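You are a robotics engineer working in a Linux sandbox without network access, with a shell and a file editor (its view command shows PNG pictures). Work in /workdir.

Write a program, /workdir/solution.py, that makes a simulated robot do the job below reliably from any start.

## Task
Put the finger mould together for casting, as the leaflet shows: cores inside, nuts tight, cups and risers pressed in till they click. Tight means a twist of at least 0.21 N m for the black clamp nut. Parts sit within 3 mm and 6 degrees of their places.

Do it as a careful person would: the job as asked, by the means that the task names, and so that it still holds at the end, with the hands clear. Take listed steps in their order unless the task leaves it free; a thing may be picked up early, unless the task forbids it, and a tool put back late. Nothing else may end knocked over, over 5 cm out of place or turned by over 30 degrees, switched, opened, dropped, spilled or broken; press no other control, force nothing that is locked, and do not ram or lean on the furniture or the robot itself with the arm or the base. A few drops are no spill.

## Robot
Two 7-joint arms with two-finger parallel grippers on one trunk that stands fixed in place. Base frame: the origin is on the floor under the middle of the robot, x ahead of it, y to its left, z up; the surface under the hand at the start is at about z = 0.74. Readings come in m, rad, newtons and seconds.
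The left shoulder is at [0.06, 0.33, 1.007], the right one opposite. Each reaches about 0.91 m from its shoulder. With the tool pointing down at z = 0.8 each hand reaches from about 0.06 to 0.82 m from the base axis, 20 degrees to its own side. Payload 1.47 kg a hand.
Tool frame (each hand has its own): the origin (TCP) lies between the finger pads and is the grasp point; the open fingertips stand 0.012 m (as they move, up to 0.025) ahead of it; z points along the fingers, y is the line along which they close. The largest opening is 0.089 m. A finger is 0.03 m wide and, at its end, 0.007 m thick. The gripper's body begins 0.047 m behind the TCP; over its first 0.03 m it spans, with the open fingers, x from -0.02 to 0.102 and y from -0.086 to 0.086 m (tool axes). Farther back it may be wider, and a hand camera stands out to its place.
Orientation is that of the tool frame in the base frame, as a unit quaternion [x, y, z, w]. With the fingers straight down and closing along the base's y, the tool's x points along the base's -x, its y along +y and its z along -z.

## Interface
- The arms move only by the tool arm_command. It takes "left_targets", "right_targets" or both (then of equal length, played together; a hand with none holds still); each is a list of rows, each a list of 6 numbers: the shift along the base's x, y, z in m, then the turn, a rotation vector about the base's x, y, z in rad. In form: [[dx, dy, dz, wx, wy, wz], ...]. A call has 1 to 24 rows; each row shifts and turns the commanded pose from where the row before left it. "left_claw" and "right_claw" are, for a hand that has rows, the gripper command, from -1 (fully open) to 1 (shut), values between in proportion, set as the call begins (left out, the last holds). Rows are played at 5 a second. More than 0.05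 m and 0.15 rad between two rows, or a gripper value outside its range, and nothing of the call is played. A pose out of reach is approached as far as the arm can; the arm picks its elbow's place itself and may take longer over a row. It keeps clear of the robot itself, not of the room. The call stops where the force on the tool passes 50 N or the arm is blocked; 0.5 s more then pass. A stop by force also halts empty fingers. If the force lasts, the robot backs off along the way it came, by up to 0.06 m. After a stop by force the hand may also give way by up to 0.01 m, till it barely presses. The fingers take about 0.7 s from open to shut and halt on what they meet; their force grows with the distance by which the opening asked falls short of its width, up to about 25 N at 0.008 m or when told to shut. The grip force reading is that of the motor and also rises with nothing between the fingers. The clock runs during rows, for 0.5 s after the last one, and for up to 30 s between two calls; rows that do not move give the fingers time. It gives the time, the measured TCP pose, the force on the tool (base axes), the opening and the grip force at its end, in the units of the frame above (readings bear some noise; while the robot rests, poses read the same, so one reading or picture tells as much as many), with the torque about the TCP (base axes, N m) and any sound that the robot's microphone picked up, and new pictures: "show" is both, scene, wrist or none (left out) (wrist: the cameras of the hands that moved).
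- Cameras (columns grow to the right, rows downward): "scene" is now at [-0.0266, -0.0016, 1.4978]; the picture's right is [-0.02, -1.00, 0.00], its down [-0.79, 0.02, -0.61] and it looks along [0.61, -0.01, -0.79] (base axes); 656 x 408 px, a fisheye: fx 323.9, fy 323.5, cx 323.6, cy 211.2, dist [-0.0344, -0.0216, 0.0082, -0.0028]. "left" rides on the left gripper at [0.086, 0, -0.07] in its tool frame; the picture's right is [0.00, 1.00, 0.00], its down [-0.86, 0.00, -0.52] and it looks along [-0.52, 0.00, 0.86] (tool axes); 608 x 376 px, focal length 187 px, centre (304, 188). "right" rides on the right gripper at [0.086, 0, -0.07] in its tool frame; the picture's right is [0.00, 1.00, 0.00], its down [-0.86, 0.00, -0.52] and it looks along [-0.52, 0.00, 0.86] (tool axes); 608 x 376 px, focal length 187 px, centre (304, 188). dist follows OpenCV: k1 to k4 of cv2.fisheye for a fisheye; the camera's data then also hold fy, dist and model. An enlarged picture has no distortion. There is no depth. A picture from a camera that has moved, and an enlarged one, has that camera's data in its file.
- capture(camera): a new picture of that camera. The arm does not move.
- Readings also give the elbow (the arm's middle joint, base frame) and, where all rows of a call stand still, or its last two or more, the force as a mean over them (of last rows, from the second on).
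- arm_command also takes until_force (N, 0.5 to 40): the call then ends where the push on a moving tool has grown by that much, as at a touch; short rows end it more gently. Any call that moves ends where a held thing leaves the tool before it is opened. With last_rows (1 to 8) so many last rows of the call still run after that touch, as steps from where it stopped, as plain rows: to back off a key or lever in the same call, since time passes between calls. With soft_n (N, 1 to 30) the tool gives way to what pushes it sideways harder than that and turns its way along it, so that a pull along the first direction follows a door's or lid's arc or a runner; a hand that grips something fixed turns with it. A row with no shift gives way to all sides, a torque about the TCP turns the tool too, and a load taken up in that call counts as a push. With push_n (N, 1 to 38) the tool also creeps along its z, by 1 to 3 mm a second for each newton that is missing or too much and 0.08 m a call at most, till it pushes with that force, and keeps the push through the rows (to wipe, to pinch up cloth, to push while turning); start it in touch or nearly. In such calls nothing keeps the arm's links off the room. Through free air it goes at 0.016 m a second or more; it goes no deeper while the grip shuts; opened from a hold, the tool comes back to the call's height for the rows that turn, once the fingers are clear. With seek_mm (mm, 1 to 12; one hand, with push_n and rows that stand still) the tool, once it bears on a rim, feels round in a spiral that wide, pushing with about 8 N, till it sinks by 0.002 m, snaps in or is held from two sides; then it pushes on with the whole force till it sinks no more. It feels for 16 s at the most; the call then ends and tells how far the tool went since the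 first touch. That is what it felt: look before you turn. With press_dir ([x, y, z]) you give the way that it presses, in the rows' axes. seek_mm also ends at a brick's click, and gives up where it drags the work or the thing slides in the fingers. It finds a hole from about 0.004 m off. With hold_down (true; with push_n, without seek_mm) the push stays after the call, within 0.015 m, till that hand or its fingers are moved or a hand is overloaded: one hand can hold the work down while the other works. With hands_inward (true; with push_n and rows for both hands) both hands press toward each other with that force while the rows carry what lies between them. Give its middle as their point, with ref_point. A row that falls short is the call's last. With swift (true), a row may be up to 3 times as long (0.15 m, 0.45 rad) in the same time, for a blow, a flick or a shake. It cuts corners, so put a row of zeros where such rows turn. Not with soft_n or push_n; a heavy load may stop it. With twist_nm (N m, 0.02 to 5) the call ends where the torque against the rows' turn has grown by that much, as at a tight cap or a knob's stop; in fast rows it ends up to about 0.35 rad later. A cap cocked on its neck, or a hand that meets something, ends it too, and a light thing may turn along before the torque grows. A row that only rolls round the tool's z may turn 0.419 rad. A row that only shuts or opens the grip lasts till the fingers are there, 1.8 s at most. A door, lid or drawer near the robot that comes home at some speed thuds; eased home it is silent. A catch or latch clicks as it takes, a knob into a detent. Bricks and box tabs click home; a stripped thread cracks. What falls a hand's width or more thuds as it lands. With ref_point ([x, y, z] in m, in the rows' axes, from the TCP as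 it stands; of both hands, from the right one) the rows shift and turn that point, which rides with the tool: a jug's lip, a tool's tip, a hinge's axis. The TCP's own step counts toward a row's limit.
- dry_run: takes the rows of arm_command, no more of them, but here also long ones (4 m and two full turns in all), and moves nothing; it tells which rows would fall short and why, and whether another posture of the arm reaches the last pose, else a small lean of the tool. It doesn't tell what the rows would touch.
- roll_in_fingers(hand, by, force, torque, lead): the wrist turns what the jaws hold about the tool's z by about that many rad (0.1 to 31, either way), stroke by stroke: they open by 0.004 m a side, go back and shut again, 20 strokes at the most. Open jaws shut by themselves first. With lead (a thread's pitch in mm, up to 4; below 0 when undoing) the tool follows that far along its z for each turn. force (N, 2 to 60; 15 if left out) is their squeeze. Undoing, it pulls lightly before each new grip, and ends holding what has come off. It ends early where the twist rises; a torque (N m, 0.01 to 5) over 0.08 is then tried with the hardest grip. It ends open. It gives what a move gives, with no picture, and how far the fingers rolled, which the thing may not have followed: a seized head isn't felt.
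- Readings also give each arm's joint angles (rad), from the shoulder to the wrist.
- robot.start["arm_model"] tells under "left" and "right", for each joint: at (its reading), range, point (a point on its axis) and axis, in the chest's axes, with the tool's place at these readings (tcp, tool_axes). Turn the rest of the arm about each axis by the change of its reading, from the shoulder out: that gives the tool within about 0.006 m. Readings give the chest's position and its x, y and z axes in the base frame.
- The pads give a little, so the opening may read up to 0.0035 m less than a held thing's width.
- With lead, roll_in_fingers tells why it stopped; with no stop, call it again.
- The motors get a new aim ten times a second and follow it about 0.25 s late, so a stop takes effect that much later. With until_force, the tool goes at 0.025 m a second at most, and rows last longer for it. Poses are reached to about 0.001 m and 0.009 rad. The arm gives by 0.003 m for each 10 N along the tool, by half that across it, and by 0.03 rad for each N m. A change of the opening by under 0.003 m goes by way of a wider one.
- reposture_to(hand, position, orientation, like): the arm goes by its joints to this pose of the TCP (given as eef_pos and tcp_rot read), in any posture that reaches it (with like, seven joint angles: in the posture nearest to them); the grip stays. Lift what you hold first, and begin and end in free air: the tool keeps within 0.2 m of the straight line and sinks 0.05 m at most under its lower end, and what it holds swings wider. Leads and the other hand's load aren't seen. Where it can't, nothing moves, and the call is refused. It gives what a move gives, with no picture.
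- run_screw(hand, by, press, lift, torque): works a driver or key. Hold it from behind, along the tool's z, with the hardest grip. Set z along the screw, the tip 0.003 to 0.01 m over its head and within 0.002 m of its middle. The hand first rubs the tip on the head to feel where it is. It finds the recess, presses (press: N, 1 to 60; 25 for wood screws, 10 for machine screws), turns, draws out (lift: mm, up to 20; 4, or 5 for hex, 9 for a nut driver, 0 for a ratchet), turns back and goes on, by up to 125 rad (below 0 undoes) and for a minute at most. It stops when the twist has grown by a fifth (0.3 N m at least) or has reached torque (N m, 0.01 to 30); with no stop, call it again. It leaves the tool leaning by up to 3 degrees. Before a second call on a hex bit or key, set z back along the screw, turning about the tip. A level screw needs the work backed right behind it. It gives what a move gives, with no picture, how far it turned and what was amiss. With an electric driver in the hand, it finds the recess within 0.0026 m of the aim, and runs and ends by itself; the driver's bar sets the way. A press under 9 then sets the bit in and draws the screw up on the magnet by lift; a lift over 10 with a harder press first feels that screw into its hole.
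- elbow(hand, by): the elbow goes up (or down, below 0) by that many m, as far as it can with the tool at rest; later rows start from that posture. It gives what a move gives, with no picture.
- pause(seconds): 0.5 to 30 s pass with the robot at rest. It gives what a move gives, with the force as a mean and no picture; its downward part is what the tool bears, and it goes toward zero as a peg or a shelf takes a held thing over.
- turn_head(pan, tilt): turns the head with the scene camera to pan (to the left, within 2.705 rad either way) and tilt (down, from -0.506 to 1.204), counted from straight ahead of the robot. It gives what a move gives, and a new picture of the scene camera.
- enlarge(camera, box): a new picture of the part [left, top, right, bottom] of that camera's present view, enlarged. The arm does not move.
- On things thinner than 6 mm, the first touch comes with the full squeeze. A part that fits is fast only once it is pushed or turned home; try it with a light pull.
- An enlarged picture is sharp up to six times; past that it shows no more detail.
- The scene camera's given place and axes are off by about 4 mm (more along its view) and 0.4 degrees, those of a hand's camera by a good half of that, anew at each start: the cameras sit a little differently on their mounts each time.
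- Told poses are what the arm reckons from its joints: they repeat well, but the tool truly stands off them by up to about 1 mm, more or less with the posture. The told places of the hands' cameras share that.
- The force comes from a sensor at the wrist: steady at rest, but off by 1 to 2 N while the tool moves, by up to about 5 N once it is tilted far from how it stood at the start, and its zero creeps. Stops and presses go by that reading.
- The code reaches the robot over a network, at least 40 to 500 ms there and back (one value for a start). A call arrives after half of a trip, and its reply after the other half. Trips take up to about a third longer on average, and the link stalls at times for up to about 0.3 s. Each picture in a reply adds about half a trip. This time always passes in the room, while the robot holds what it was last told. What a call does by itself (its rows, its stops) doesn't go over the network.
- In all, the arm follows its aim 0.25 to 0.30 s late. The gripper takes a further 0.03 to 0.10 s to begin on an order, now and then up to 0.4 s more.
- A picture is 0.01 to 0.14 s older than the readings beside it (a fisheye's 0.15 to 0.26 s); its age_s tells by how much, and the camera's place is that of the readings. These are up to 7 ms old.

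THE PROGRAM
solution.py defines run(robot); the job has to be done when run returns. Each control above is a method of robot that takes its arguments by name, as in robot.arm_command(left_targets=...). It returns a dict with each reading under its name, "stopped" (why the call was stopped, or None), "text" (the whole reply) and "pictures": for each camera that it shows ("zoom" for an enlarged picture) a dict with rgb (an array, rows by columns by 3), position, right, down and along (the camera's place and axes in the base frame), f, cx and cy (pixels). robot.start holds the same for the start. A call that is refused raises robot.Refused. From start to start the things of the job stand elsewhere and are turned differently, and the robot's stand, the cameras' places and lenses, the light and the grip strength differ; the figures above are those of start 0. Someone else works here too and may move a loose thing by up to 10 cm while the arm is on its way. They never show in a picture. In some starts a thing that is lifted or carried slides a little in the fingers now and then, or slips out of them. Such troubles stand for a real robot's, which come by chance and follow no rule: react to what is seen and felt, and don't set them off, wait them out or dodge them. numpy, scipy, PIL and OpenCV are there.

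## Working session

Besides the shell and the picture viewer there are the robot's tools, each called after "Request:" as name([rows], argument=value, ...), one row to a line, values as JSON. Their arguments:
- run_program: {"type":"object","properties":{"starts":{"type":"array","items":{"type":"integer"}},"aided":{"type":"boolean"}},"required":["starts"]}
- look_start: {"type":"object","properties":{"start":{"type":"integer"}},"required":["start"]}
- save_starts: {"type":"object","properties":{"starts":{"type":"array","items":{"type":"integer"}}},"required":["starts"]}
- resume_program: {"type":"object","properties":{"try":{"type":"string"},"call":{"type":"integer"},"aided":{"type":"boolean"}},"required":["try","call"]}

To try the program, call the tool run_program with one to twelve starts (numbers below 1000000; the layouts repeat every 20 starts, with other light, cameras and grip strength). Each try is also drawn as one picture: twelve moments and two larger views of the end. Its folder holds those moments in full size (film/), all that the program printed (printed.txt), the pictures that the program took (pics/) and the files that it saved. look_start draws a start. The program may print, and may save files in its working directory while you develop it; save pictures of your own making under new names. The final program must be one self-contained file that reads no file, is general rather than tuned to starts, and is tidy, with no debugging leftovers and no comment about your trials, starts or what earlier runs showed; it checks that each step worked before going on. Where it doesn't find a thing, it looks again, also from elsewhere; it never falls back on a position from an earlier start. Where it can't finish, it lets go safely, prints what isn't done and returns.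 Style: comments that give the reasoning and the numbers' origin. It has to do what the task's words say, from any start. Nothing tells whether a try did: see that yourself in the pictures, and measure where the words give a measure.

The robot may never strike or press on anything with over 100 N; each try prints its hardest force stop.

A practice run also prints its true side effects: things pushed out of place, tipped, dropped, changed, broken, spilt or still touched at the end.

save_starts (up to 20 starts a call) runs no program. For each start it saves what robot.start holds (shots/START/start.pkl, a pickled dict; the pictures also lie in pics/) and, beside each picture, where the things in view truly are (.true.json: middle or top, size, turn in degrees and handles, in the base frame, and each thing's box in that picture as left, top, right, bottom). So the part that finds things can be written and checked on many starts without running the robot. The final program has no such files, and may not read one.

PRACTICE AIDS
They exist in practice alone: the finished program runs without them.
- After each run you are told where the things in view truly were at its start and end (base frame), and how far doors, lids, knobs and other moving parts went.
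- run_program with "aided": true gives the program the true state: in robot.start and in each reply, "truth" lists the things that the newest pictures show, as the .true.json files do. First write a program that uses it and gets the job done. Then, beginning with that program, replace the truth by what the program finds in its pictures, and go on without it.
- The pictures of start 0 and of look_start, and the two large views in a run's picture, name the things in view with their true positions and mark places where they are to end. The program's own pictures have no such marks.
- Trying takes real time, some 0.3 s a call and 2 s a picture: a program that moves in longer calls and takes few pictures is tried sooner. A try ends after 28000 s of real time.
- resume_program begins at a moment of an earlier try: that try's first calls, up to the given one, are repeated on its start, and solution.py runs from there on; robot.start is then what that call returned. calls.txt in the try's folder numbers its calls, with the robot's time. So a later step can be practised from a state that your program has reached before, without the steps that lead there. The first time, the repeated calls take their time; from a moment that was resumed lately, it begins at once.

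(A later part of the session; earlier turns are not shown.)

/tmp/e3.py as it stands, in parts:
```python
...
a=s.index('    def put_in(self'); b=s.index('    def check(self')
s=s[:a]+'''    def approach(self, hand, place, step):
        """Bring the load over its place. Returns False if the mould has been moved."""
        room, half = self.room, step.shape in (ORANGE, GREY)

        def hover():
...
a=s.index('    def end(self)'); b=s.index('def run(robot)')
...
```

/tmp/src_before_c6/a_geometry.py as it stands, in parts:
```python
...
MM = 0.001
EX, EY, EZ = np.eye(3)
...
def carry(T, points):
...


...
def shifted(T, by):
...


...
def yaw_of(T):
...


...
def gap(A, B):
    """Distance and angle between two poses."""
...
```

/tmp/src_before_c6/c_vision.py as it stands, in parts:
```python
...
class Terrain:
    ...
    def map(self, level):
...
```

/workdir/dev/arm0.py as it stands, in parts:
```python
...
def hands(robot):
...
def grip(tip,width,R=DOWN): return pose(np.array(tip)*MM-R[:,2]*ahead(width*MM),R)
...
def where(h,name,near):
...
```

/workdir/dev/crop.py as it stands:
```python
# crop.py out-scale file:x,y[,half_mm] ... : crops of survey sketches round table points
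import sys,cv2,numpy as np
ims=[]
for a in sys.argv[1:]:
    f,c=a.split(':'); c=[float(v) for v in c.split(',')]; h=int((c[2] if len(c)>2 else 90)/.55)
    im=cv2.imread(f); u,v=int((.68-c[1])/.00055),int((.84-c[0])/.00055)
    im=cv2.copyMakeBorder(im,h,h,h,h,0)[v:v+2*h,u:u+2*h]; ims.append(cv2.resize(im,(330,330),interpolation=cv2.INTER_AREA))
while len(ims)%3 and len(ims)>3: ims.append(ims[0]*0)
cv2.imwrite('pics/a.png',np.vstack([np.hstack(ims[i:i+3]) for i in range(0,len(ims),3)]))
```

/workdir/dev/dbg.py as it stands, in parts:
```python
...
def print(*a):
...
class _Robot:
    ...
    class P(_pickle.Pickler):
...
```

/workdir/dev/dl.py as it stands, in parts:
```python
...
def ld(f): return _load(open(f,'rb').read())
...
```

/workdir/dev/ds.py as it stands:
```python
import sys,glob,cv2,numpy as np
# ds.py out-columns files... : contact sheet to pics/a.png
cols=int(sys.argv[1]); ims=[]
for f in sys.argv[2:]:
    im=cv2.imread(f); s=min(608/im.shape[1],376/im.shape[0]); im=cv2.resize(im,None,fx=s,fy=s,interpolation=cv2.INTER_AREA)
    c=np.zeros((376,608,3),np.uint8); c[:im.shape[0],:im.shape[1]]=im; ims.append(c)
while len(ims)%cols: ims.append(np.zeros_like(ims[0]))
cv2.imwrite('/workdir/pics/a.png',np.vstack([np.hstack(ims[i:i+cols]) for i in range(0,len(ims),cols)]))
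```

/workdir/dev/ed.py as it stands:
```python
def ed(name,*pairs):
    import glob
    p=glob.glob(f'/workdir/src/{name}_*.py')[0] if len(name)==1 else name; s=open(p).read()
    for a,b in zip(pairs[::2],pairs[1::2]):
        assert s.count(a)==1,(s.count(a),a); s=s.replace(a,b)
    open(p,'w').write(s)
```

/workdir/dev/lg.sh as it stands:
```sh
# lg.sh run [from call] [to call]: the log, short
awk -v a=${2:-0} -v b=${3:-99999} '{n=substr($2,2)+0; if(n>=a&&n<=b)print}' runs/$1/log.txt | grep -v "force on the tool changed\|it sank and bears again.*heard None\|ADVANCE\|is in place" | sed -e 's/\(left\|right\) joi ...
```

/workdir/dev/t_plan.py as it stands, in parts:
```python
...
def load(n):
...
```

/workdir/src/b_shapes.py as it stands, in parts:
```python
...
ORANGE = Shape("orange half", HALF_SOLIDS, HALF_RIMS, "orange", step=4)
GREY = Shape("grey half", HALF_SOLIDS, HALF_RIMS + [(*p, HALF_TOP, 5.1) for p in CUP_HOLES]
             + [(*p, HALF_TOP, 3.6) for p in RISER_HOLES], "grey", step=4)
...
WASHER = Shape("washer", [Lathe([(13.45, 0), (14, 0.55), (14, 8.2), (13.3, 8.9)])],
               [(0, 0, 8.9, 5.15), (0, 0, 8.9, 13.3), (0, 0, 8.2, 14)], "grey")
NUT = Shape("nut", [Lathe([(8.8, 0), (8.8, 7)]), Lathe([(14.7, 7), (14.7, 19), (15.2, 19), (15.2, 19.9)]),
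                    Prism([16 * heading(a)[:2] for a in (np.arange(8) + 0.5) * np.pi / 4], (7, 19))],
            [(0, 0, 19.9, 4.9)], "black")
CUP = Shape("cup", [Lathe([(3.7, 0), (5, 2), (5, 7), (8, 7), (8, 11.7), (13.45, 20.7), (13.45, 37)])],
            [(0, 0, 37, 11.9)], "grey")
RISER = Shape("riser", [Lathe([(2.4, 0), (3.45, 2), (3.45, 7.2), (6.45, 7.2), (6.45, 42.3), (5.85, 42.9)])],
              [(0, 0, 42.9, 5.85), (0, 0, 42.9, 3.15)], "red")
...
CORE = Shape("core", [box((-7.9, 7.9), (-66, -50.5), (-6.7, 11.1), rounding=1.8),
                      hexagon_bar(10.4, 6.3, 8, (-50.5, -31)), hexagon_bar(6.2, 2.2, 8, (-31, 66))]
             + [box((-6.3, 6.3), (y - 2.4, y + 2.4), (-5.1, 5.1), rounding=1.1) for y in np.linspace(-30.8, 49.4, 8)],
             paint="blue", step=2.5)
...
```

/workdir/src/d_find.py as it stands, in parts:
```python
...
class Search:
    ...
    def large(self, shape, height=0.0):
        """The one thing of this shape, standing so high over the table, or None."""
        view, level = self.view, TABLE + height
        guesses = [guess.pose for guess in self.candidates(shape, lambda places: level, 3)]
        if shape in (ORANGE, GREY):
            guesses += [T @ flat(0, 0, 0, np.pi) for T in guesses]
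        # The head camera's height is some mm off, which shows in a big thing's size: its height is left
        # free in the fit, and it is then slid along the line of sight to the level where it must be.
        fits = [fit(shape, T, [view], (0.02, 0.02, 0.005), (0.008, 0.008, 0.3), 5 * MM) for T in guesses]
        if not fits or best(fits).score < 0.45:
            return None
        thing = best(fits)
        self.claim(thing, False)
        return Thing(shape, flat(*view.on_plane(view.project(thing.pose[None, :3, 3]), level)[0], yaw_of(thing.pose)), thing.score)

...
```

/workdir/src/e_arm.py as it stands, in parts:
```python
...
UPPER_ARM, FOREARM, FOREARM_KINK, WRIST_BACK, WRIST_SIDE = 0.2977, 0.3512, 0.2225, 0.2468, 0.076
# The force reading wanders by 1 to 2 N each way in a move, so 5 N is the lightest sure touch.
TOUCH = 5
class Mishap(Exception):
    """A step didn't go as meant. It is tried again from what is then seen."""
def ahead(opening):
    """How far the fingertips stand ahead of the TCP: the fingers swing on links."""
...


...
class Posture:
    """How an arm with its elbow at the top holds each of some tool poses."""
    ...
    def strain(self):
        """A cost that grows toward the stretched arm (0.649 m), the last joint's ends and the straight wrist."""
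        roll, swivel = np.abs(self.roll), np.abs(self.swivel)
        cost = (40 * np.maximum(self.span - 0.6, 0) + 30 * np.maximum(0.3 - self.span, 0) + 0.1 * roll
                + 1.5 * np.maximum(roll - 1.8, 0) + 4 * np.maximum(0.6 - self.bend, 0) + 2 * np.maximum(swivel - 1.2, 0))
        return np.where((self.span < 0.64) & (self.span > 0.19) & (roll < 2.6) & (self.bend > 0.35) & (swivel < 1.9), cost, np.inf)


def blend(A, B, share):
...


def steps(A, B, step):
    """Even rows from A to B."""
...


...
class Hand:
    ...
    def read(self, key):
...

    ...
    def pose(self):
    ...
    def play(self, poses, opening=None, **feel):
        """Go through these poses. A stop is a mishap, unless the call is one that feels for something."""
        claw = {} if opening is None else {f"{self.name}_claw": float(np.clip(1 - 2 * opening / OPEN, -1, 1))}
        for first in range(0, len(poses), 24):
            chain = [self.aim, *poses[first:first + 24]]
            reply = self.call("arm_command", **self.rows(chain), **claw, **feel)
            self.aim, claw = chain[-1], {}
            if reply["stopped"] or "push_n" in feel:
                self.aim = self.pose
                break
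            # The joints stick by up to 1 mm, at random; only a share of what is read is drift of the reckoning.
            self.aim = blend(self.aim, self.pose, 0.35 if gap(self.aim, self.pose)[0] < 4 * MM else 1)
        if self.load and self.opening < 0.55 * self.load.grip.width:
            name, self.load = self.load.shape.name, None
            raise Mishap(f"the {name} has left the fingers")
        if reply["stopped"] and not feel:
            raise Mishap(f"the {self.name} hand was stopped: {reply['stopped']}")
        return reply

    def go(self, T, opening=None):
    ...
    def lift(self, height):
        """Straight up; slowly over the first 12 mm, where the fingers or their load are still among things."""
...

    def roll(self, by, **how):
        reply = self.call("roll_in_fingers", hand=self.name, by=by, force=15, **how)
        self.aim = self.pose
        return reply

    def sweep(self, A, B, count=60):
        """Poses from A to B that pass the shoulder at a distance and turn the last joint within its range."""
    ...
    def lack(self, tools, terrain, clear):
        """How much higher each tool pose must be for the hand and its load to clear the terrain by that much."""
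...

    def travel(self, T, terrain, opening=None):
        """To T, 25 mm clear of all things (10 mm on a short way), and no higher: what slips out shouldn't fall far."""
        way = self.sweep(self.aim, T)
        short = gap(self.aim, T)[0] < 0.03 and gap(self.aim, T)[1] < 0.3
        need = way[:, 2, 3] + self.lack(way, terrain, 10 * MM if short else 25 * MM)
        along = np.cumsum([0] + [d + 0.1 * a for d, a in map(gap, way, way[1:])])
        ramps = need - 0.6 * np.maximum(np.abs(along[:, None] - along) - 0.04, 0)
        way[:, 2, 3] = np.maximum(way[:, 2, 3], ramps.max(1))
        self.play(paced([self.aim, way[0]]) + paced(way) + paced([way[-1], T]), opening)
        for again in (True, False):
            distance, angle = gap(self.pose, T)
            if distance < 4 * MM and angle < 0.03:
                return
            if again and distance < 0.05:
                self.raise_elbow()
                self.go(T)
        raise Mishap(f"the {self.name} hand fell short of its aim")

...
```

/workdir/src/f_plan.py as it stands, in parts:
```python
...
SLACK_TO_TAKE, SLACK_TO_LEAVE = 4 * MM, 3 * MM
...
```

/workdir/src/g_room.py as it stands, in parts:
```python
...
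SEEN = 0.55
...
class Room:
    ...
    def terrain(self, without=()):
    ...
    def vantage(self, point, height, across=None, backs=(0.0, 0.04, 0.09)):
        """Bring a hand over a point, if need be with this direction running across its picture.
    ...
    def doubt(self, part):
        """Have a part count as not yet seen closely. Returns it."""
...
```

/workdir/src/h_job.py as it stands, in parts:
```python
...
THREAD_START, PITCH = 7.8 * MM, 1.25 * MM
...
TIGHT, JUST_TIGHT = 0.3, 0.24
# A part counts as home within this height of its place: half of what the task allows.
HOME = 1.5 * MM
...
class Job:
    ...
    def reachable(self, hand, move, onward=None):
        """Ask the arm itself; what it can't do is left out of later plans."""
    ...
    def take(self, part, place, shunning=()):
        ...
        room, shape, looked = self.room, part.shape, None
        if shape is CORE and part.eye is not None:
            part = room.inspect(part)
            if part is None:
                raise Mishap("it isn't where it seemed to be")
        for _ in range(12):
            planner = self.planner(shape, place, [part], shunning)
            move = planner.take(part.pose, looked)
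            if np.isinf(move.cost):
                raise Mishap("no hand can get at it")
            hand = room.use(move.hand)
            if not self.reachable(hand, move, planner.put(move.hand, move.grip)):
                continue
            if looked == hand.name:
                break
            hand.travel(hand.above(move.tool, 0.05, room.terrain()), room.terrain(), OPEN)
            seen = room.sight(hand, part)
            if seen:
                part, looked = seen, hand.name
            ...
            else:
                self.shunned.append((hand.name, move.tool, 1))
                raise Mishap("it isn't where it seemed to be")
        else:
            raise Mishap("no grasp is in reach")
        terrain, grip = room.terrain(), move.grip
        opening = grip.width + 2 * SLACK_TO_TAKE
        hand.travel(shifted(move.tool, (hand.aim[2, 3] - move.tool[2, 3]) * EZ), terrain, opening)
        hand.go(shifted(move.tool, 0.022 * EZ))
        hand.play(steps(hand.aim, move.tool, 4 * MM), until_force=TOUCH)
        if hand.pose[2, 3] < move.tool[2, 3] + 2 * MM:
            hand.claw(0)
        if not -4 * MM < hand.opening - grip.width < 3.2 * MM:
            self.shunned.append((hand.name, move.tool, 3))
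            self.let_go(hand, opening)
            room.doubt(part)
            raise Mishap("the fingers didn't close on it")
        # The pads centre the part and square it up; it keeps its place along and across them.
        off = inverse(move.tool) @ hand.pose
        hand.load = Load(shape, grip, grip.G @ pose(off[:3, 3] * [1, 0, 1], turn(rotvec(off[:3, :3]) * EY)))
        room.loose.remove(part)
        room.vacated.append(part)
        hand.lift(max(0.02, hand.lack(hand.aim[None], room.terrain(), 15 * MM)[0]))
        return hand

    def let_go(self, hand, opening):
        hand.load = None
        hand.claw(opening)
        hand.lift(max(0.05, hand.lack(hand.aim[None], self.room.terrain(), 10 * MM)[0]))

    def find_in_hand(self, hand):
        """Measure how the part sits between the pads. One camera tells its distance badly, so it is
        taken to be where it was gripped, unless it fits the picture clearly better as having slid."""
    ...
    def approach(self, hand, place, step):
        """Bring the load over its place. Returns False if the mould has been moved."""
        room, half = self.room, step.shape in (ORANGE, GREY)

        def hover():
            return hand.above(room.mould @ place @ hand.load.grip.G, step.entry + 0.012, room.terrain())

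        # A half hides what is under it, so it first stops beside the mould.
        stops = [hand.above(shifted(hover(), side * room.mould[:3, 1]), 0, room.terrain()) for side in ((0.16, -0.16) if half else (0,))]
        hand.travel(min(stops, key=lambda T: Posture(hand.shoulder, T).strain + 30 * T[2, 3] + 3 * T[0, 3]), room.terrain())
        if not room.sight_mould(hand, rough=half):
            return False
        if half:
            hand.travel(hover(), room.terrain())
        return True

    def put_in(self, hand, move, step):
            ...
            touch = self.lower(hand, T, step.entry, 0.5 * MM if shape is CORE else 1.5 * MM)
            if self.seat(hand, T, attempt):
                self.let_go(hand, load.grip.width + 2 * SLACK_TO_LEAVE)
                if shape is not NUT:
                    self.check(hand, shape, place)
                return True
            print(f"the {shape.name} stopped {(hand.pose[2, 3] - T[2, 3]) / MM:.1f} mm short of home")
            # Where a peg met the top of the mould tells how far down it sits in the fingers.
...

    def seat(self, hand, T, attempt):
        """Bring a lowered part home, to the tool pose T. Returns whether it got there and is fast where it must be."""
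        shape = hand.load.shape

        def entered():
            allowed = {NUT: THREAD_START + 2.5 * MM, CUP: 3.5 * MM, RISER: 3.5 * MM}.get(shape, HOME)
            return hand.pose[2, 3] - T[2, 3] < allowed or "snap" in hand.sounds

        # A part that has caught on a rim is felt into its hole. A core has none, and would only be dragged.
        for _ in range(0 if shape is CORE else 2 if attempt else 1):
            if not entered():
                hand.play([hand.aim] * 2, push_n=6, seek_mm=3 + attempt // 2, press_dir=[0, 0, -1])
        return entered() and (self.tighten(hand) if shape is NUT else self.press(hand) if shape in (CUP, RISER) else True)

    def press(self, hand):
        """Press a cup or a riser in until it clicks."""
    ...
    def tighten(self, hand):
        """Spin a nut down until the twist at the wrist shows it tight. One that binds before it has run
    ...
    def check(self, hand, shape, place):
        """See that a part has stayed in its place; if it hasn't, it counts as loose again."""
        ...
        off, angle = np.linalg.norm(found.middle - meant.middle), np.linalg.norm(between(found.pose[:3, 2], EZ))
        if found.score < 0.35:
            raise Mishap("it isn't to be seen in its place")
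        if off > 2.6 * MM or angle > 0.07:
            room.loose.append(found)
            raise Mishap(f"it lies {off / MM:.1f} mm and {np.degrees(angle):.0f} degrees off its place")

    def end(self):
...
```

View /workdir/pics/a.png

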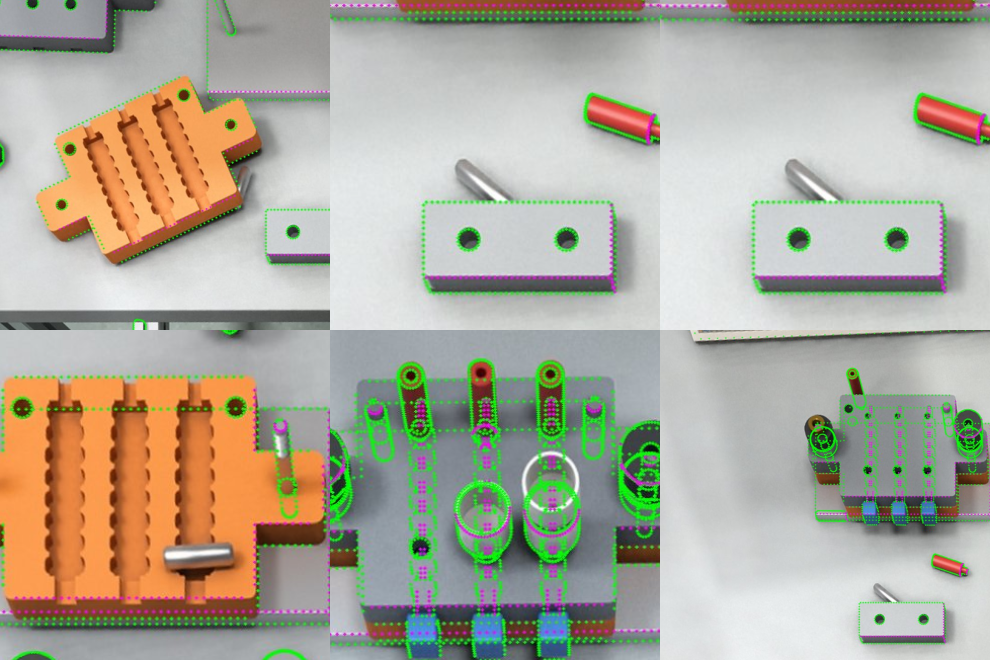

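```bash
cd /workdir
grep "left the tool" runs/*/log.txt | cut -c1-90 | while read l; do echo "$l"; done; W=170 sh dev/lg.sh 022_start23 500 720 | grep -v "stock\|match\|in hand\|lower" | awk '/STEP FAILED core/{p=1} p' | head -9; echo; W=150 sh dev/lg.sh 022_start36 400 803 | awk '/TAKE washer/{p=1} p' | grep -v "stock\|match\|took\|find_near" | head -42
```

```text
runs/017_start13/log.txt:   287 c153     . arm_command stopped in row 23 (right hand): the
runs/018_start14/log.txt:   274 c119     . arm_command stopped in row 7 (left hand): the h
runs/018_start8/log.txt:   181 c79      . arm_command stopped in row 12 (right hand): the
runs/021_start33/log.txt:    93 c52      . arm_command stopped in row 7 (left hand): the h
runs/022_start39/log.txt:   563 c257     . arm_command stopped in row 7 (right hand): the
 1446 c704 PRINT STEP FAILED core it wouldn't go in
 1448 c705 SET DOWN [405. 296. 746.7] yaw -30.0 cost 6.0 tool [375. 244. 775.8] yaw 60.0 z [0.0, 0.0, -1.0]
 1455 c709 REFUSED arm_command row 1 steps farther than a row can; nothing moved
 1455 c709 PRINT grey half: row 1 steps farther than a row can; nothing moved
 1458 c710 SET DOWN [405. 296. 746.7] yaw -30.0 cost 6.0 tool [375. 244. 775.8] yaw 60.0 z [0.0, 0.0, -1.0]
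 1463 c714 REFUSED arm_command row 1 steps farther than a row can; nothing moved
 1463 c714 PRINT grey half: row 1 steps farther than a row can; nothing moved
 1466 c715 SET DOWN [405. 296. 746.7] yaw -30.0 cost 6.0 tool [375. 244. 775.8] yaw 60.0 z [0.0, 0.0, -1.0]
 1472 c719 REFUSED arm_command row 1 steps farther than a row can; nothing moved

 1024 c425 TAKE washer [669. 55. 740.] yaw 0.0
 1031 c429 seen washer 0.96 [668.7 55.3 740. ] yaw 0.0 moved [-0.34 0.27 0. ] true[-1.34 0.27 0.45]
 1042 c436 PUT IN cost 0.3 tool [573.8 237.1 808.5] yaw -15.0
 1046 c439 in hand 0.93 shift [0.2 -0.01 0.03] turn [-1.83 -1.31 0. ] open 0.0275 true[-0.93 0.41 0.06]
 1052 c441 lower short 23.0 off [0.33 0. ] F [0.4 -0.3 -0.1] M [0.03 0.06 -0.01] [0.09 0.06 0. ]
 1059 c442 . seek: [0.0001, 0.0005, -0.0092] 
 1062 c445 check 0.94 off [-0.69 0.41 0.02] z [0. 0. 1.] true[-0.29 -0.83 0.45]
 1062 c445 TAKE washer [380.9 43.3 740. ] yaw 0.0
 1077 c451 seen washer 0.95 [381.9 44. 740. ] yaw 0.1 moved [1.02 0.61 0. ] true[-0.1 -0.04 0.45]
 1088 c458 PUT IN cost 0.3 tool [574.3 72.2 808.5] yaw 44.8
 1092 c461 in hand 0.93 shift [-0.5 0.07 -0.14] turn [1.66 -1.02 -0. ] open 0.0272 true[-0.22 -0.66 0.37]
 1098 c463 lower short 23.0 off [-0.23 0.35] F [0.6 -0.2 -0.4] M [0.03 0.08 -0.03] [0.02 0.07 -0.03]
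 1106 c464 . seek: [-0.0006, -0.0012, -0.0003] 
 1110 c467 check 0.90 off [-0.76 -0.71 0.1 ] z [-0. 0. 1.] true[0.45 -0.22 0.45]
 1110 c467 TAKE nut [690. 296. 740.] yaw -90.0
 1125 c473 seen nut 0.91 [689.6 295.2 740. ] yaw -110.7 moved [-0.39 -0.84 0. ] true[219.61 -167.84 -0.05]
 1137 c480 PUT IN cost 0.0 tool [575.5 71.8 823.9] yaw -45.2
 1141 c483 in hand 0.89 shift [0.03 0.07 -0.22] turn [1.19 -2.4 1.05] open 0.032 true[104.85 -391.15 78.42]
 1147 c485 lower short 7.7 off [-0.44 0.25] F [0.6 -0.9 0.3] M [0.15 0.12 0. ] [0.12 0.12 -0.01]
 1212 c486 . fingers rolled: 18.675 strokes: 7
 1273 c487 . fingers rolled: 15.708 strokes: 6
 1308 c488 . roll_in_fingers the twist at the wrist rose to the torque asked for heard None
 1308 c488 . fingers rolled: 3.735 strokes: 4 stopped: the twist at the wrist rose to the torque asked for
 1308 c488 tightened True 827.3000000000001
 1312 c490 TAKE nut [464.6 458.2 740. ] yaw 1.5
 1317 c494 seen nut 0.66 [462.5 464.2 720.8] yaw -0.6 z [-0.232, -0.068, 0.97] moved [-4.34 5.37 -19.52] true[-9.76 0.52 -19.57]
 1317 c494 PRINT nut: no hand can get at it
 1324 c504 TAKE nut [464.6 458.2 740. ] yaw 1.5
 1362 c508 seen nut 0.65 [462.6 464.4 721.3] yaw -0.3 z [-0.229, -0.08, 0.97] moved [-4.27 5.41 -19.04] true[-9.69 0.56 -19.09]
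 1362 c508 PRINT nut: no hand can get at it
 1369 c518 TAKE nut [464.6 458.2 740. ] yaw 1.4
 1406 c522 seen nut 0.60 [463.9 465.2 725.1] yaw 6.6 z [-0.198, -0.126, 0.972] moved [-2.68 5.84 -15.2 ] true[-8.11 0.99 -15.25]
 1406 c522 PRINT nut: no hand can get at it
 1413 c532 comb nut
 1582 c570 TAKE nut [464.6 458.2 740. ] yaw 1.4
 1594 c576 seen nut 0.39 [467.6 462.7 740. ] yaw 14.2 moved [3.05 4.52 0. ] true[-2.37 -0.33 -0.05]
 1601 c581 seen nut 0.68 [473.2 462.7 740. ] yaw 6.1 moved [0.52 0.45 0. ] true[3.24 -0.31 -0.05]
 1613 c588 PUT IN cost 0.3 tool [575.1 237.9 823.9] yaw -0.2
 1616 c591 in hand 0.81 shift [-2.36 -0.15 4.42] turn [-2.04 61.92 -0.09] open 0.0313 true[1.61 0.34 -4.11]
 1623 c593 lower short 10.5 off [0.5 -0.32] F [-0.2 -0.9 0.9] M [0.19 0. 0.01] [0.17 -0.01 0. ]
 1627 c594 . seek: [0.0011, 0.0006, -0.0146] 
 1671 c595 . roll_in_fingers the grip shut on nothing heard None
```

```bash
cd /workdir; for r in 017_start13:153 018_start14:119 018_start8:79; do grep -A1 "left the tool" runs/${r%:*}/log.txt | tail -1 | cut -c1-80;  grep -B400 "left the tool" runs/${r%:*}/log.txt | grep -c "took "; done; cat > /tmp/a.py <<'E'
exec(open('dev/dl.py').read())
import glob
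for run,lo in (('022_start23',630),('022_start22',268)):
  for f in [f for f in sorted(glob.glob(f'runs/{run}/s0*.pkl')) if int(f[-8:-4])>=lo][:4]:
    job,n=ld(f); h=job.room.hands['right']; P=Posture(h.shoulder,h.pose)
    print(n,h.pose[:3,3].round(3),round(np.degrees(yaw_of(h.pose))),h.pose[:3,2].round(2),h.read('joint angles').round(2),'elbow',h.read('elbow').round(2),'roll',P.roll.round(2),'span',P.span.round(2),h.state.get('stopped'))
    print('   ',[l for l in h.state['text'].split('\n') if not l.startswith(('left_','right_','chest','head','time'))])
E
python3 /tmp/a.py | cut -c1-420; R=runs/022_start36; python3 dev/ds.py 2 $R/d0494*.jpg $R/d0591*.jpg; python3 -c "
import cv2; i=cv2.imread('pics/a.png'); cv2.imwrite('pics/a.png',cv2.resize(i,None,fx=.7,fy=.7,interpolation=3))"
```

```text
   287 c153 PRINT core: the core has left the fingers
6
   274 c119 PRINT core: the core has left the fingers
3
   181 c79  PRINT orange half: the orange half has left the fingers
2
704 [0.464 0.121 0.812] 0 [-0.41 -0.   -0.91] [0.61 0.93 0.22 1.11 0.11 1.43 0.73] elbow [ 0.27 -0.17  1.14] roll -0.65 span 0.61 None
    ["right joints allow a turn about the tool's z of: [2.443, -4.189]"]
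709 [0.377 0.248 0.789] 60 [-0.12 -0.21 -0.97] [ 1.    1.28  0.27  0.51 -0.25  1.62  0.08] elbow [ 0.21 -0.07  1.04] roll -0.02 span 0.65 None
    ['right hand out of reach, approached as far as the arm can: row 4 (row 4: the arm is stretched; short by 0.003 m and 0.105 rad)', "right joints allow a turn about the tool's z of: [2.967, -3.142]"]
714 [0.377 0.248 0.79 ] 60 [-0.12 -0.22 -0.97] [ 1.01  1.28  0.22  0.49 -0.2   1.62  0.07] elbow [ 0.21 -0.07  1.04] roll -0.02 span 0.65 None
    ['right hand out of reach, approached as far as the arm can: row 4 (row 4: the arm is stretched; short by 0.003 m and 0.105 rad)', "right joints allow a turn about the tool's z of: [3.142, -3.142]"]
719 [0.378 0.248 0.79 ] 60 [-0.12 -0.22 -0.97] [ 1.02  1.29  0.2   0.49 -0.18  1.62  0.07] elbow [ 0.21 -0.07  1.04] roll -0.02 span 0.65 None
    ['right hand out of reach, approached as far as the arm can: row 4 (row 4: the arm is stretched; short by 0.003 m and 0.105 rad)', "right joints allow a turn about the tool's z of: [3.142, -3.142]"]
270 [0.588 0.141 0.915] -90 [ 0.    0.01 -1.  ] [ 0.73  1.15  0.01  0.4  -0.    1.58  2.3 ] elbow [ 0.28 -0.14  1.08] roll -2.3 span 0.65 None
    ['right hand out of reach, approached as far as the arm can: row 3 (row 3: the arm is stretched; short by 0.003 m and 0.0 rad)', "right joints allow a turn about the tool's z of: [0.698, -5.411]"]
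273 [0.585 0.139 0.932] -90 [ 0.01  0.01 -1.  ] [ 0.73  1.14  0.01  0.37 -0.    1.62  2.3 ] elbow [ 0.28 -0.14  1.08] roll -2.3 span 0.65 None
    ['right hand out of reach, approached as far as the arm can: row 3 (row 3: the arm is stretched; short by 0.004 m and 0.0 rad)', "right joints allow a turn about the tool's z of: [0.698, -5.411]"]
329 [0.425 0.137 0.842] -90 [-0.  0. -1.] [ 0.44  0.62  0.58  1.66 -0.39  0.98  2.71] elbow [ 0.24 -0.22  1.22] roll -2.47 span 0.52 None
    ['1.71 times; it has an f, cx and cy of its own']
373 [0.419 0.133 0.844] 46 [ 0.2   0.19 -0.96] [ 0.43  0.43  0.51  2.   -0.49  0.52  0.47] elbow [ 0.2  -0.24  1.25] roll -0.19 span 0.45 None
    ["right joints allow a turn about the tool's z of: [3.665, -3.84]"]
```

View /workdir/pics/a.png

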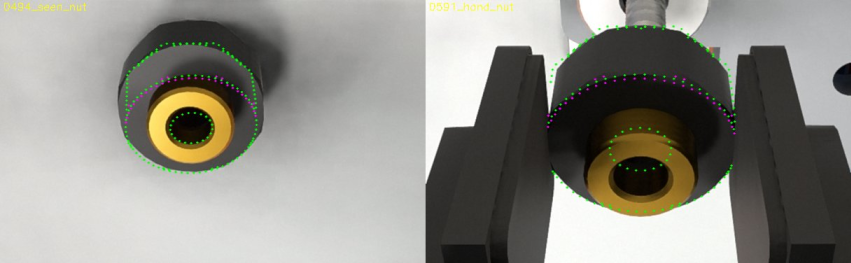

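```bash
cd /workdir
sed -n '/^class View/,$p' src/c_vision.py | grep -v '^\s*$' | awk '/^def fit/{f=1} {if(!f||n++<14)print}' | cut -c1-170; grep -n "paint=\|self.body" src/b_shapes.py | cut -c1-60,100-190
```

```text
class View:
    """An undistorted picture and the pose of its camera (right, down, along)."""
    def __init__(self, picture, stand=np.eye(4), blinds=()):
        axes = Rotation.from_matrix(np.array([picture[k] for k in ("right", "down", "along")]).T).as_matrix()
        self.told = pose(picture["position"], axes)
        self.frame = stand @ self.told
        self.rgb, self.f = picture["rgb"], picture["f"]
        self.centre = np.array([picture["cx"], picture["cy"]]) - 0.5
        self.size = np.array(self.rgb.shape[1::-1])
        self.blinds = list(blinds)
    @cached_property
    def slopes(self):
        return slopes(self.rgb, 1.0)
    @cached_property
    def faint(self):
        """The slope that the picture's grain alone reaches."""
        return max(0.004, 3 * np.median(np.linalg.norm(self.slopes[0][::3, ::3], axis=2)))
    @property
    def eye(self):
        return self.frame[:3, 3]
    def project(self, points):
        q = (points - self.eye) @ self.frame[:3, :3]
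        return self.centre + self.f * q[..., :2] / np.maximum(q[..., 2:], 1e-3)
    def on_plane(self, uv, height):
        rays = np.c_[(uv - self.centre) / self.f, np.ones(len(uv))] @ self.frame[:3, :3].T
        return self.eye + rays * (height - self.eye[2]) / rays[:, 2:]
    def holds(self, uv, margin=4):
        return np.all((uv > margin) & (uv < self.size - 1 - margin), -1)
    def hidden(self, points, others=()):
        """Whether the camera's own fingers or other things hide these points."""
        hidden = np.zeros(len(points), bool)
        for thing in [*self.blinds, *others]:
            back = inverse(thing.pose)
            hidden |= thing.shape.hides(carry(back, points), carry(back, self.eye))
        return hidden
    def edges(self, shape, T, others=()):
        points, tangents, weight = shape.outline(carry(inverse(T), self.eye))
        points, tangents = carry(T, points), tangents @ T[:3, :3].T
        seen = self.holds(self.project(points)) & ~self.hidden(points, others)
        return points[seen], tangents[seen], weight[seen]
    def snap(self, points, tangents, reach):
        """For each model point the likeliest edge across it: normals, shifts (px), trust (0 to 1)."""
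        uv = self.project(points)
        along = unit(self.project(points + 0.1 * MM * tangents) - uv)
        normal = along[:, ::-1] * [1, -1]
        step = 0.5 if reach < 8 else 1.0
        s = np.arange(-np.ceil(reach / step) - 1, np.ceil(reach / step) + 2) * step
        spots = uv[:, None] + normal[:, None] * s[:, None]
        du, dv = (sum(lookup(g, spots + k * along[:, None]) for k in (-1.5, 0, 1.5)) / 3 for g in self.slopes)
        across = np.linalg.norm(du * normal[:, :1, None] + dv * normal[:, 1:, None], axis=2)
        lengthwise = np.linalg.norm(du * along[:, :1, None] + dv * along[:, 1:, None], axis=2)
        left, mid, right = across[:, :-2], across[:, 1:-1], across[:, 2:]
        strength = np.maximum(mid - 1.5 * lengthwise[:, 1:-1], 0) * ((mid >= left) & (mid > right))
        # Sharpening leaves weak echoes beside a strong edge; they must not count as edges.
        strength *= mid > 0.4 * ndimage.maximum_filter1d(mid, int(9 / step), axis=1)
        trust = strength ** 2 / (strength ** 2 + (1.5 * self.faint) ** 2)
        best = np.argmax(trust * strength ** 0.2 * np.exp(-(s[1:-1] / reach) ** 2), 1)
        a, b, c, trust = (v[np.arange(len(uv)), best] for v in (left, mid, right, trust))
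        shift = s[1:-1][best] + step * np.clip(0.5 * (c - a) / np.maximum(2 * b - a - c, 1e-9), -1, 1)
        return normal, shift, trust
class Thing:
    """A shape at a pose, and the share of its edges that the pictures bear out. As long as it has only
    been seen from afar, eye tells from where: its place is least sure along that line."""
    def __init__(self, shape, T, score=1.0, eye=None):
        self.shape, self.pose, self.score, self.eye = shape, T, score, eye
    @property
    def middle(self):
        return carry(self.pose, self.shape.middle)
    @property
    def corners(self):
        return carry(self.pose, np.vstack([solid.corners for solid in self.shape.solids]))
    @property
    def skin(self):
        return carry(self.pose, self.shape.skin)
    @cached_property
    def roofs(self):
        """The first cell of a 1 mm grid, and the heights of its top on that grid for each of the MARGINS."""
        def cells(points, spare):
            return (np.round(points[:, :2].min(0) / MM - spare).astype(int), np.round(points[:, :2].max(0) / MM + spare).astype(int))
        first, last = cells(self.corners, MARGINS[-1] / MM + 3)
        top = np.zeros(last - first, np.float32)
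        for solid in self.shape.solids:
            low, high = cells(carry(self.pose, solid.corners), 2)
            feet = np.moveaxis(np.mgrid[low[0]:high[0], low[1]:high[1], :1][..., 0], 0, -1) * MM
            patch = top[tuple(map(slice, low - first, high - first))]
            patch[:] = np.maximum(patch, solid.roof(carry(inverse(self.pose), feet), self.pose[2, :3]))
        return first, [cv2.dilate(top, disc(margin / MM)) for margin in MARGINS]
class Terrain:
    """The height of the table and of what stands on it, as a map with 1 mm cells."""
    FIRST, SIZE = np.array([0, -800]), np.array([1000, 1700])
    def __init__(self, things):
        self.things, self.maps = things, {}
    def map(self, level):
        if level not in self.maps:
            self.maps[level] = np.full(self.SIZE, TABLE, np.float32)
            for first, roofs in (thing.roofs for thing in self.things):
                first = first - self.FIRST
                low, high = np.clip([first, first + roofs[level].shape], 0, self.SIZE)
                if np.all(high > low):
                    patch = self.maps[level][tuple(map(slice, low, high))]
                    patch[:] = np.maximum(patch, roofs[level][tuple(map(slice, low - first, high - first))])
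        return self.maps[level]
    def under(self, points, level=0):
        """The height under each point, with all things grown sideways by MARGINS[level]."""
        i, j = (np.clip(points[..., k] / MM + 0.5 - self.FIRST[k], 0, self.SIZE[k] - 1).astype(int) for k in (0, 1))
        return self.map(level)[i, j]
def fit(shape, start, views, loose, swing, reach=3 * MM, axes=np.eye(3), pivot=None, others=(), prior=None):
    """Fit a pose to the edges. loose (m) and swing (rad) tell how far, along and about the given
    axes, it may stray from the prior; reach is how far off the start's edges may be."""
    prior = start if prior is None else prior
    pivot = shape.middle if pivot is None else pivot
    stiff = np.zeros((6, 6))
    stiff[:3, :3] = axes.T / (np.ones(3) * loose)[:, None]
    stiff[3:, 3:] = axes.T / (np.ones(3) * swing)[:, None]
    scales = [v.f / np.linalg.norm(v.eye - carry(start, shape.middle)) for v in views]
    T = start
    for stage in reach * np.array([1, 0.7, 0.45, 0.25, 0.12, 0]):
        about = carry(T, pivot)
        rows, shifts, weights, widths, shown = [], [], [], [], []
        for view, scale in zip(views, scales):
115:    def __init__(self, name, solids, rims=(), paint=None
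160:        self.body = lattice[self.distance(lattice) < -0.
221:DOWEL = Shape("dowel", [Lathe([(3.7, 0), (5, 2.2), (5, 3
235:             paint="blue", step=2.5)
```

```bash
cd /workdir; sed -n '/^def fit/,$p' src/c_vision.py | tail -22 | cut -c1-150; grep -n "paint" src/b_shapes.py | grep -o '^[0-9]*:\|paint="[a-z]*"' | tr '\n' ' '; python3 - <<'E'
import sys; sys.path.insert(0,'dev')
from ed import ed
ed('e','''            if reply["stopped"] or "push_n" in feel:
                self.aim = self.pose
                break
            # The joints stick by up to 1 mm, at random; only a share of what is read is drift of the reckoning.
            self.aim = blend(self.aim, self.pose, 0.35 if gap(self.aim, self.pose)[0] < 4 * MM else 1)
''','''            distance, angle = gap(self.aim, self.pose)
            if reply["stopped"] or "push_n" in feel or distance > 4 * MM or angle > 0.05:
                self.aim = self.pose
                break
            # The joints stick by up to 1 mm, at random; only a share of what is read is drift of the reckoning.
            self.aim = blend(self.aim, self.pose, 0.35)
''','''    def travel(self, T, terrain, opening=None):
        """To T, 25 mm clear of all things (10 mm on a short way), and no higher: what slips out shouldn't fall far."""
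        way = self.sweep(self.aim, T)
        short = gap(self.aim, T)[0] < 0.03 and gap(self.aim, T)[1] < 0.3
        need = way[:, 2, 3] + self.lack(way, terrain, 10 * MM if short else 25 * MM)
        along = np.cumsum([0] + [d + 0.1 * a for d, a in map(gap, way, way[1:])])
        ramps = need - 0.6 * np.maximum(np.abs(along[:, None] - along) - 0.04, 0)
        way[:, 2, 3] = np.maximum(way[:, 2, 3], ramps.max(1))
        self.play(''','''    def drawn_in(self, tools):
        """Tool poses, each moved toward the shoulder by as much as the arm would be overstretched."""
        tools, posture = tools.copy(), Posture(self.shoulder, tools)
        tools[..., :3, 3] -= posture.out * np.maximum(posture.span - LONGEST_SPAN, 0)[..., None]
        return tools

    def travel(self, T, terrain, opening=None):
        """To T, 25 mm clear of all things (10 mm on a short way), and no higher: what slips out shouldn't fall far."""
        T = self.drawn_in(T)
        way = self.sweep(self.aim, T)
        short = gap(self.aim, T)[0] < 0.03 and gap(self.aim, T)[1] < 0.3
        along = np.cumsum([0] + [d + 0.1 * a for d, a in map(gap, way, way[1:])])
        for _ in range(2):
            need = way[:, 2, 3] + self.lack(way, terrain, 10 * MM if short else 25 * MM)
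            ramps = need - 0.6 * np.maximum(np.abs(along[:, None] - along) - 0.04, 0)
            way[:, 2, 3] = np.maximum(way[:, 2, 3], ramps.max(1))
            way = self.drawn_in(way)
        self.play(''',
'''# The force reading wanders''','''# From shoulder to wrist the stretched arm spans 0.649 m.
LONGEST_SPAN = 0.64
# The force reading wanders''',
'''toward the stretched arm (0.649 m), the last''','''toward the stretched arm, the last''',
'''        return np.where((self.span < 0.64) & (self.span > 0.19) & (roll < 2.6) & (self.bend > 0.35) & (swivel < 1.9), cost, np.inf)''',
'''        fair = (self.span < LONGEST_SPAN) & (self.span > 0.19) & (roll < 2.6) & (self.bend > 0.35) & (swivel < 1.9)
        return np.where(fair, cost, np.inf)''',
'''posture.span - LONGEST_SPAN, 0)[..., None]''','''posture.span - LONGEST_SPAN + MM, 0)[..., None]''')

ed('h','''# A part counts as home within''','''# The studs' threads are thinner than their shanks; a half can catch on the step, 16 mm under their tops.
THREAD_LENGTH = 16 * MM
# A part counts as home within''',
'''        hand.go(shifted(move.tool, 0.022 * EZ))
''','''        hand.go(shifted(move.tool, 0.022 * EZ))
        unloaded = hand.read("contact_force")[2]
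''',
'''        room.loose.remove(part)
        room.vacated.append(part)
        hand.lift(max(0.02, hand.lack(hand.aim[None], room.terrain(), 15 * MM)[0]))
        return hand
''','''        room.loose.remove(part)
        room.vacated.append(part)
        hand.lift(max(0.02, hand.lack(hand.aim[None], room.terrain(), 15 * MM)[0]))
        # No part weighs over 1.9 N. With twice that, something else has come up with it.
        if unloaded - hand.read("contact_force")[2] > 3.8:
            self.shunned.append((hand.name, move.tool, 10))
            hand.play(steps(hand.aim, move.tool, 4 * MM))
            room.loose.append(room.doubt(part))
            self.let_go(hand, opening)
            raise Mishap("it is caught in something")
        return hand
''',
'''        if np.isinf(move.cost):
            raise Mishap("there is no free place to set it down")
''','''        if np.isinf(move.cost) or not self.reachable(hand, move):
            raise Mishap("no free place to set it down is in reach")
''',
'''        hand.travel(min(stops, key=lambda T: Posture(hand.shoulder, T).strain + 30 * T[2, 3] + 3 * T[0, 3]), room.terrain())''',
'''        hand.travel(min(stops, key=lambda T: Posture(hand.shoulder, hand.drawn_in(T)).strain + 30 * T[2, 3] + 3 * T[0, 3]), room.terrain())''',
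'''            if self.seat(hand, T, attempt):
                self.let_go(hand, load.grip.width + 2 * SLACK_TO_LEAVE)
                if shape is not NUT:
                    self.check(hand, shape, place)
                return True
''','''            if self.seat(hand, T, step, attempt):
                self.let_go(hand, load.grip.width + 2 * SLACK_TO_LEAVE)
                if shape is not NUT:
                    self.check(hand, shape, place)
                return True
''',
'''    def seat(self, hand, T, attempt):
        """Bring a lowered part home, to the tool pose T. Returns whether it got there and is fast where it must be."""
        shape = hand.load.shape

        def entered():
            allowed = {NUT: THREAD_START + 2.5 * MM, CUP: 3.5 * MM, RISER: 3.5 * MM}.get(shape, HOME)
            return hand.pose[2, 3] - T[2, 3] < allowed or "snap" in hand.sounds

        # A part that has caught on a rim is felt into its hole. A core has none, and would only be dragged.
        for _ in range(0 if shape is CORE else 2 if attempt else 1):
            if not entered():
                hand.play([hand.aim] * 2, push_n=6, seek_mm=3 + attempt // 2, press_dir=[0, 0, -1])
        return entered() and (self.tighten(hand) if shape is NUT else self.press(hand) if shape in (CUP, RISER) else True)
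''','''    def seat(self, hand, T, step, attempt):
        """Bring a lowered part toward the tool pose T. Returns whether it may be let go, and is fast if it must be."""
        shape, half = step.shape, step.shape in (ORANGE, GREY)
        # Once a half is past the studs' step, more pushing at one ear would only wedge it. A washer that is
        # on its stud slides down best when it is let go.
        allowed = step.entry - THREAD_LENGTH - 3 * MM if half else {
            WASHER: step.entry - 7 * MM, NUT: THREAD_START + 2.5 * MM, CUP: 3.5 * MM, RISER: 3.5 * MM}.get(shape, HOME)

        def entered():
            return hand.pose[2, 3] - T[2, 3] < allowed or "snap" in hand.sounds

        # A part that has caught on a rim is felt into its hole. A core has none, and would only be dragged.
        for _ in range(0 if shape is CORE else 2 if half or attempt else 1):
            if not entered():
                hand.seek(6, 3 + attempt // 2)
        return entered() and (self.tighten(hand) if shape is NUT else self.press(hand) if shape in (CUP, RISER) else True)

    def press_home(self, shape, place):
        """Work a half down that hangs askew on the studs. It wedges at a slant of 0.075 rad (1.2 mm of play over
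        16 mm), and only a push on its higher end frees it. So the shut fingers feel how high the ends stand,
        then press them by turns, each to 4 mm under the other. Returns whether both have come home."""
        room, heights = self.room, np.full(2, np.inf)
        tips = carry(room.mould @ place, np.array([(55, 20, 16), (-55, 20, 16)]) * MM)
        for count in range(12):
            end, feeling = heights.argmax(), count < 2
            hand = room.vantage(tips[end], 0.075, room.mould[:3, 1], (0,))
            home = pose(tips[end] + ahead(0) * EZ, hand.aim[:3, :3])
            hand.go(shifted(home, min(0.05, heights[end] + 0.012) * EZ), 0)
            goal = -MM if feeling else heights[1 - end] - 4 * MM
            hand.play(steps(hand.aim, shifted(home, goal * EZ), 3 * MM), until_force=TOUCH if feeling else 12)
            if not feeling and hand.pose[2, 3] - home[2, 3] > max(goal + 4 * MM, HOME):
                hand.seek(8, 3)
            heights[end] = hand.pose[2, 3] - home[2, 3]
            hand.go(shifted(home, 0.05 * EZ))
            if heights.max() < HOME:
                return True
        return False
''',
'''        if found.score < 0.35:
            raise Mishap("it isn't to be seen in its place")
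        if off > 2.6 * MM or angle > 0.07:
            room.loose.append(found)
            raise Mishap(f"it lies {off / MM:.1f} mm and {np.degrees(angle):.0f} degrees off its place")
''','''        if shape in (ORANGE, GREY):
            # A picture can't tell the last 2 mm, and a wedged half stays so; the fingers can.
            if self.press_home(shape, place):
                return
        elif found.score > SEEN and off < 2.6 * MM and angle < 0.07:
            return
        room.loose.append(room.doubt(found))
        raise Mishap("it doesn't lie in its place")
''')
ed('e','''    def roll(self, by, **how):''','''    def seek(self, force, width):
        """Feel round for a hole, in a spiral of this many mm, and push into it."""
        self.play([self.aim] * 2, push_n=force, seek_mm=width, press_dir=[0, 0, -1])

    def roll(self, by, **how):''')
E
```

```text
            pull = np.stack([np.sum((view.project(points + 1e-5 * e) - uv) * normal, 1) for e in np.eye(3)], 1) / 1e-5
            # Edges err together (blur, bevels), so a picture counts as 20 readings of 0.1 mm + 0.3 px.
            noise = 0.3 + 0.1 * MM * scale
            rows.append(np.hstack([pull, np.cross(points - about, pull)]) / noise)
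            shifts.append(shift / noise)
            weights.append(weight * trust * min(1, 20 / weight.sum()))
            widths.append(np.full(len(points), 0.4 * width / noise))
            close = np.abs(shift) < 1.0 + 0.25 * MM * scale
            shown.append([np.sum(weight * np.minimum(1, 1.4 * trust) * close), weight.sum()])
        if not rows:
            return Thing(shape, start, 0.0)
        J, r, w, c = np.vstack(rows), *map(np.concatenate, (shifts, weights, widths))
        stray = np.r_[about - carry(prior, pivot), rotvec(T[:3, :3] @ prior[:3, :3].T)]
        x = np.zeros(6)
        for tighten in (2, 1.4, 1, 1):
            W = J.T * (w / (1 + ((r - J @ x) / (c * tighten)) ** 2) ** 2)
            # A little damping keeps a weakly seen direction from leaping.
            damping = np.diag([1 / reach] * 3 + [shape.radius / reach] * 3) ** 2
            x = np.linalg.solve(W @ J + stiff.T @ stiff + damping, W @ r - stiff.T @ stiff @ stray)
        T = shifted(turned(T, x[3:], about), x[:3])
    matched, total = np.sum(shown, 0)
    return Thing(shape, T, matched / total)
115: 116: 145: 221: paint="grey" 235: paint="blue" 
```

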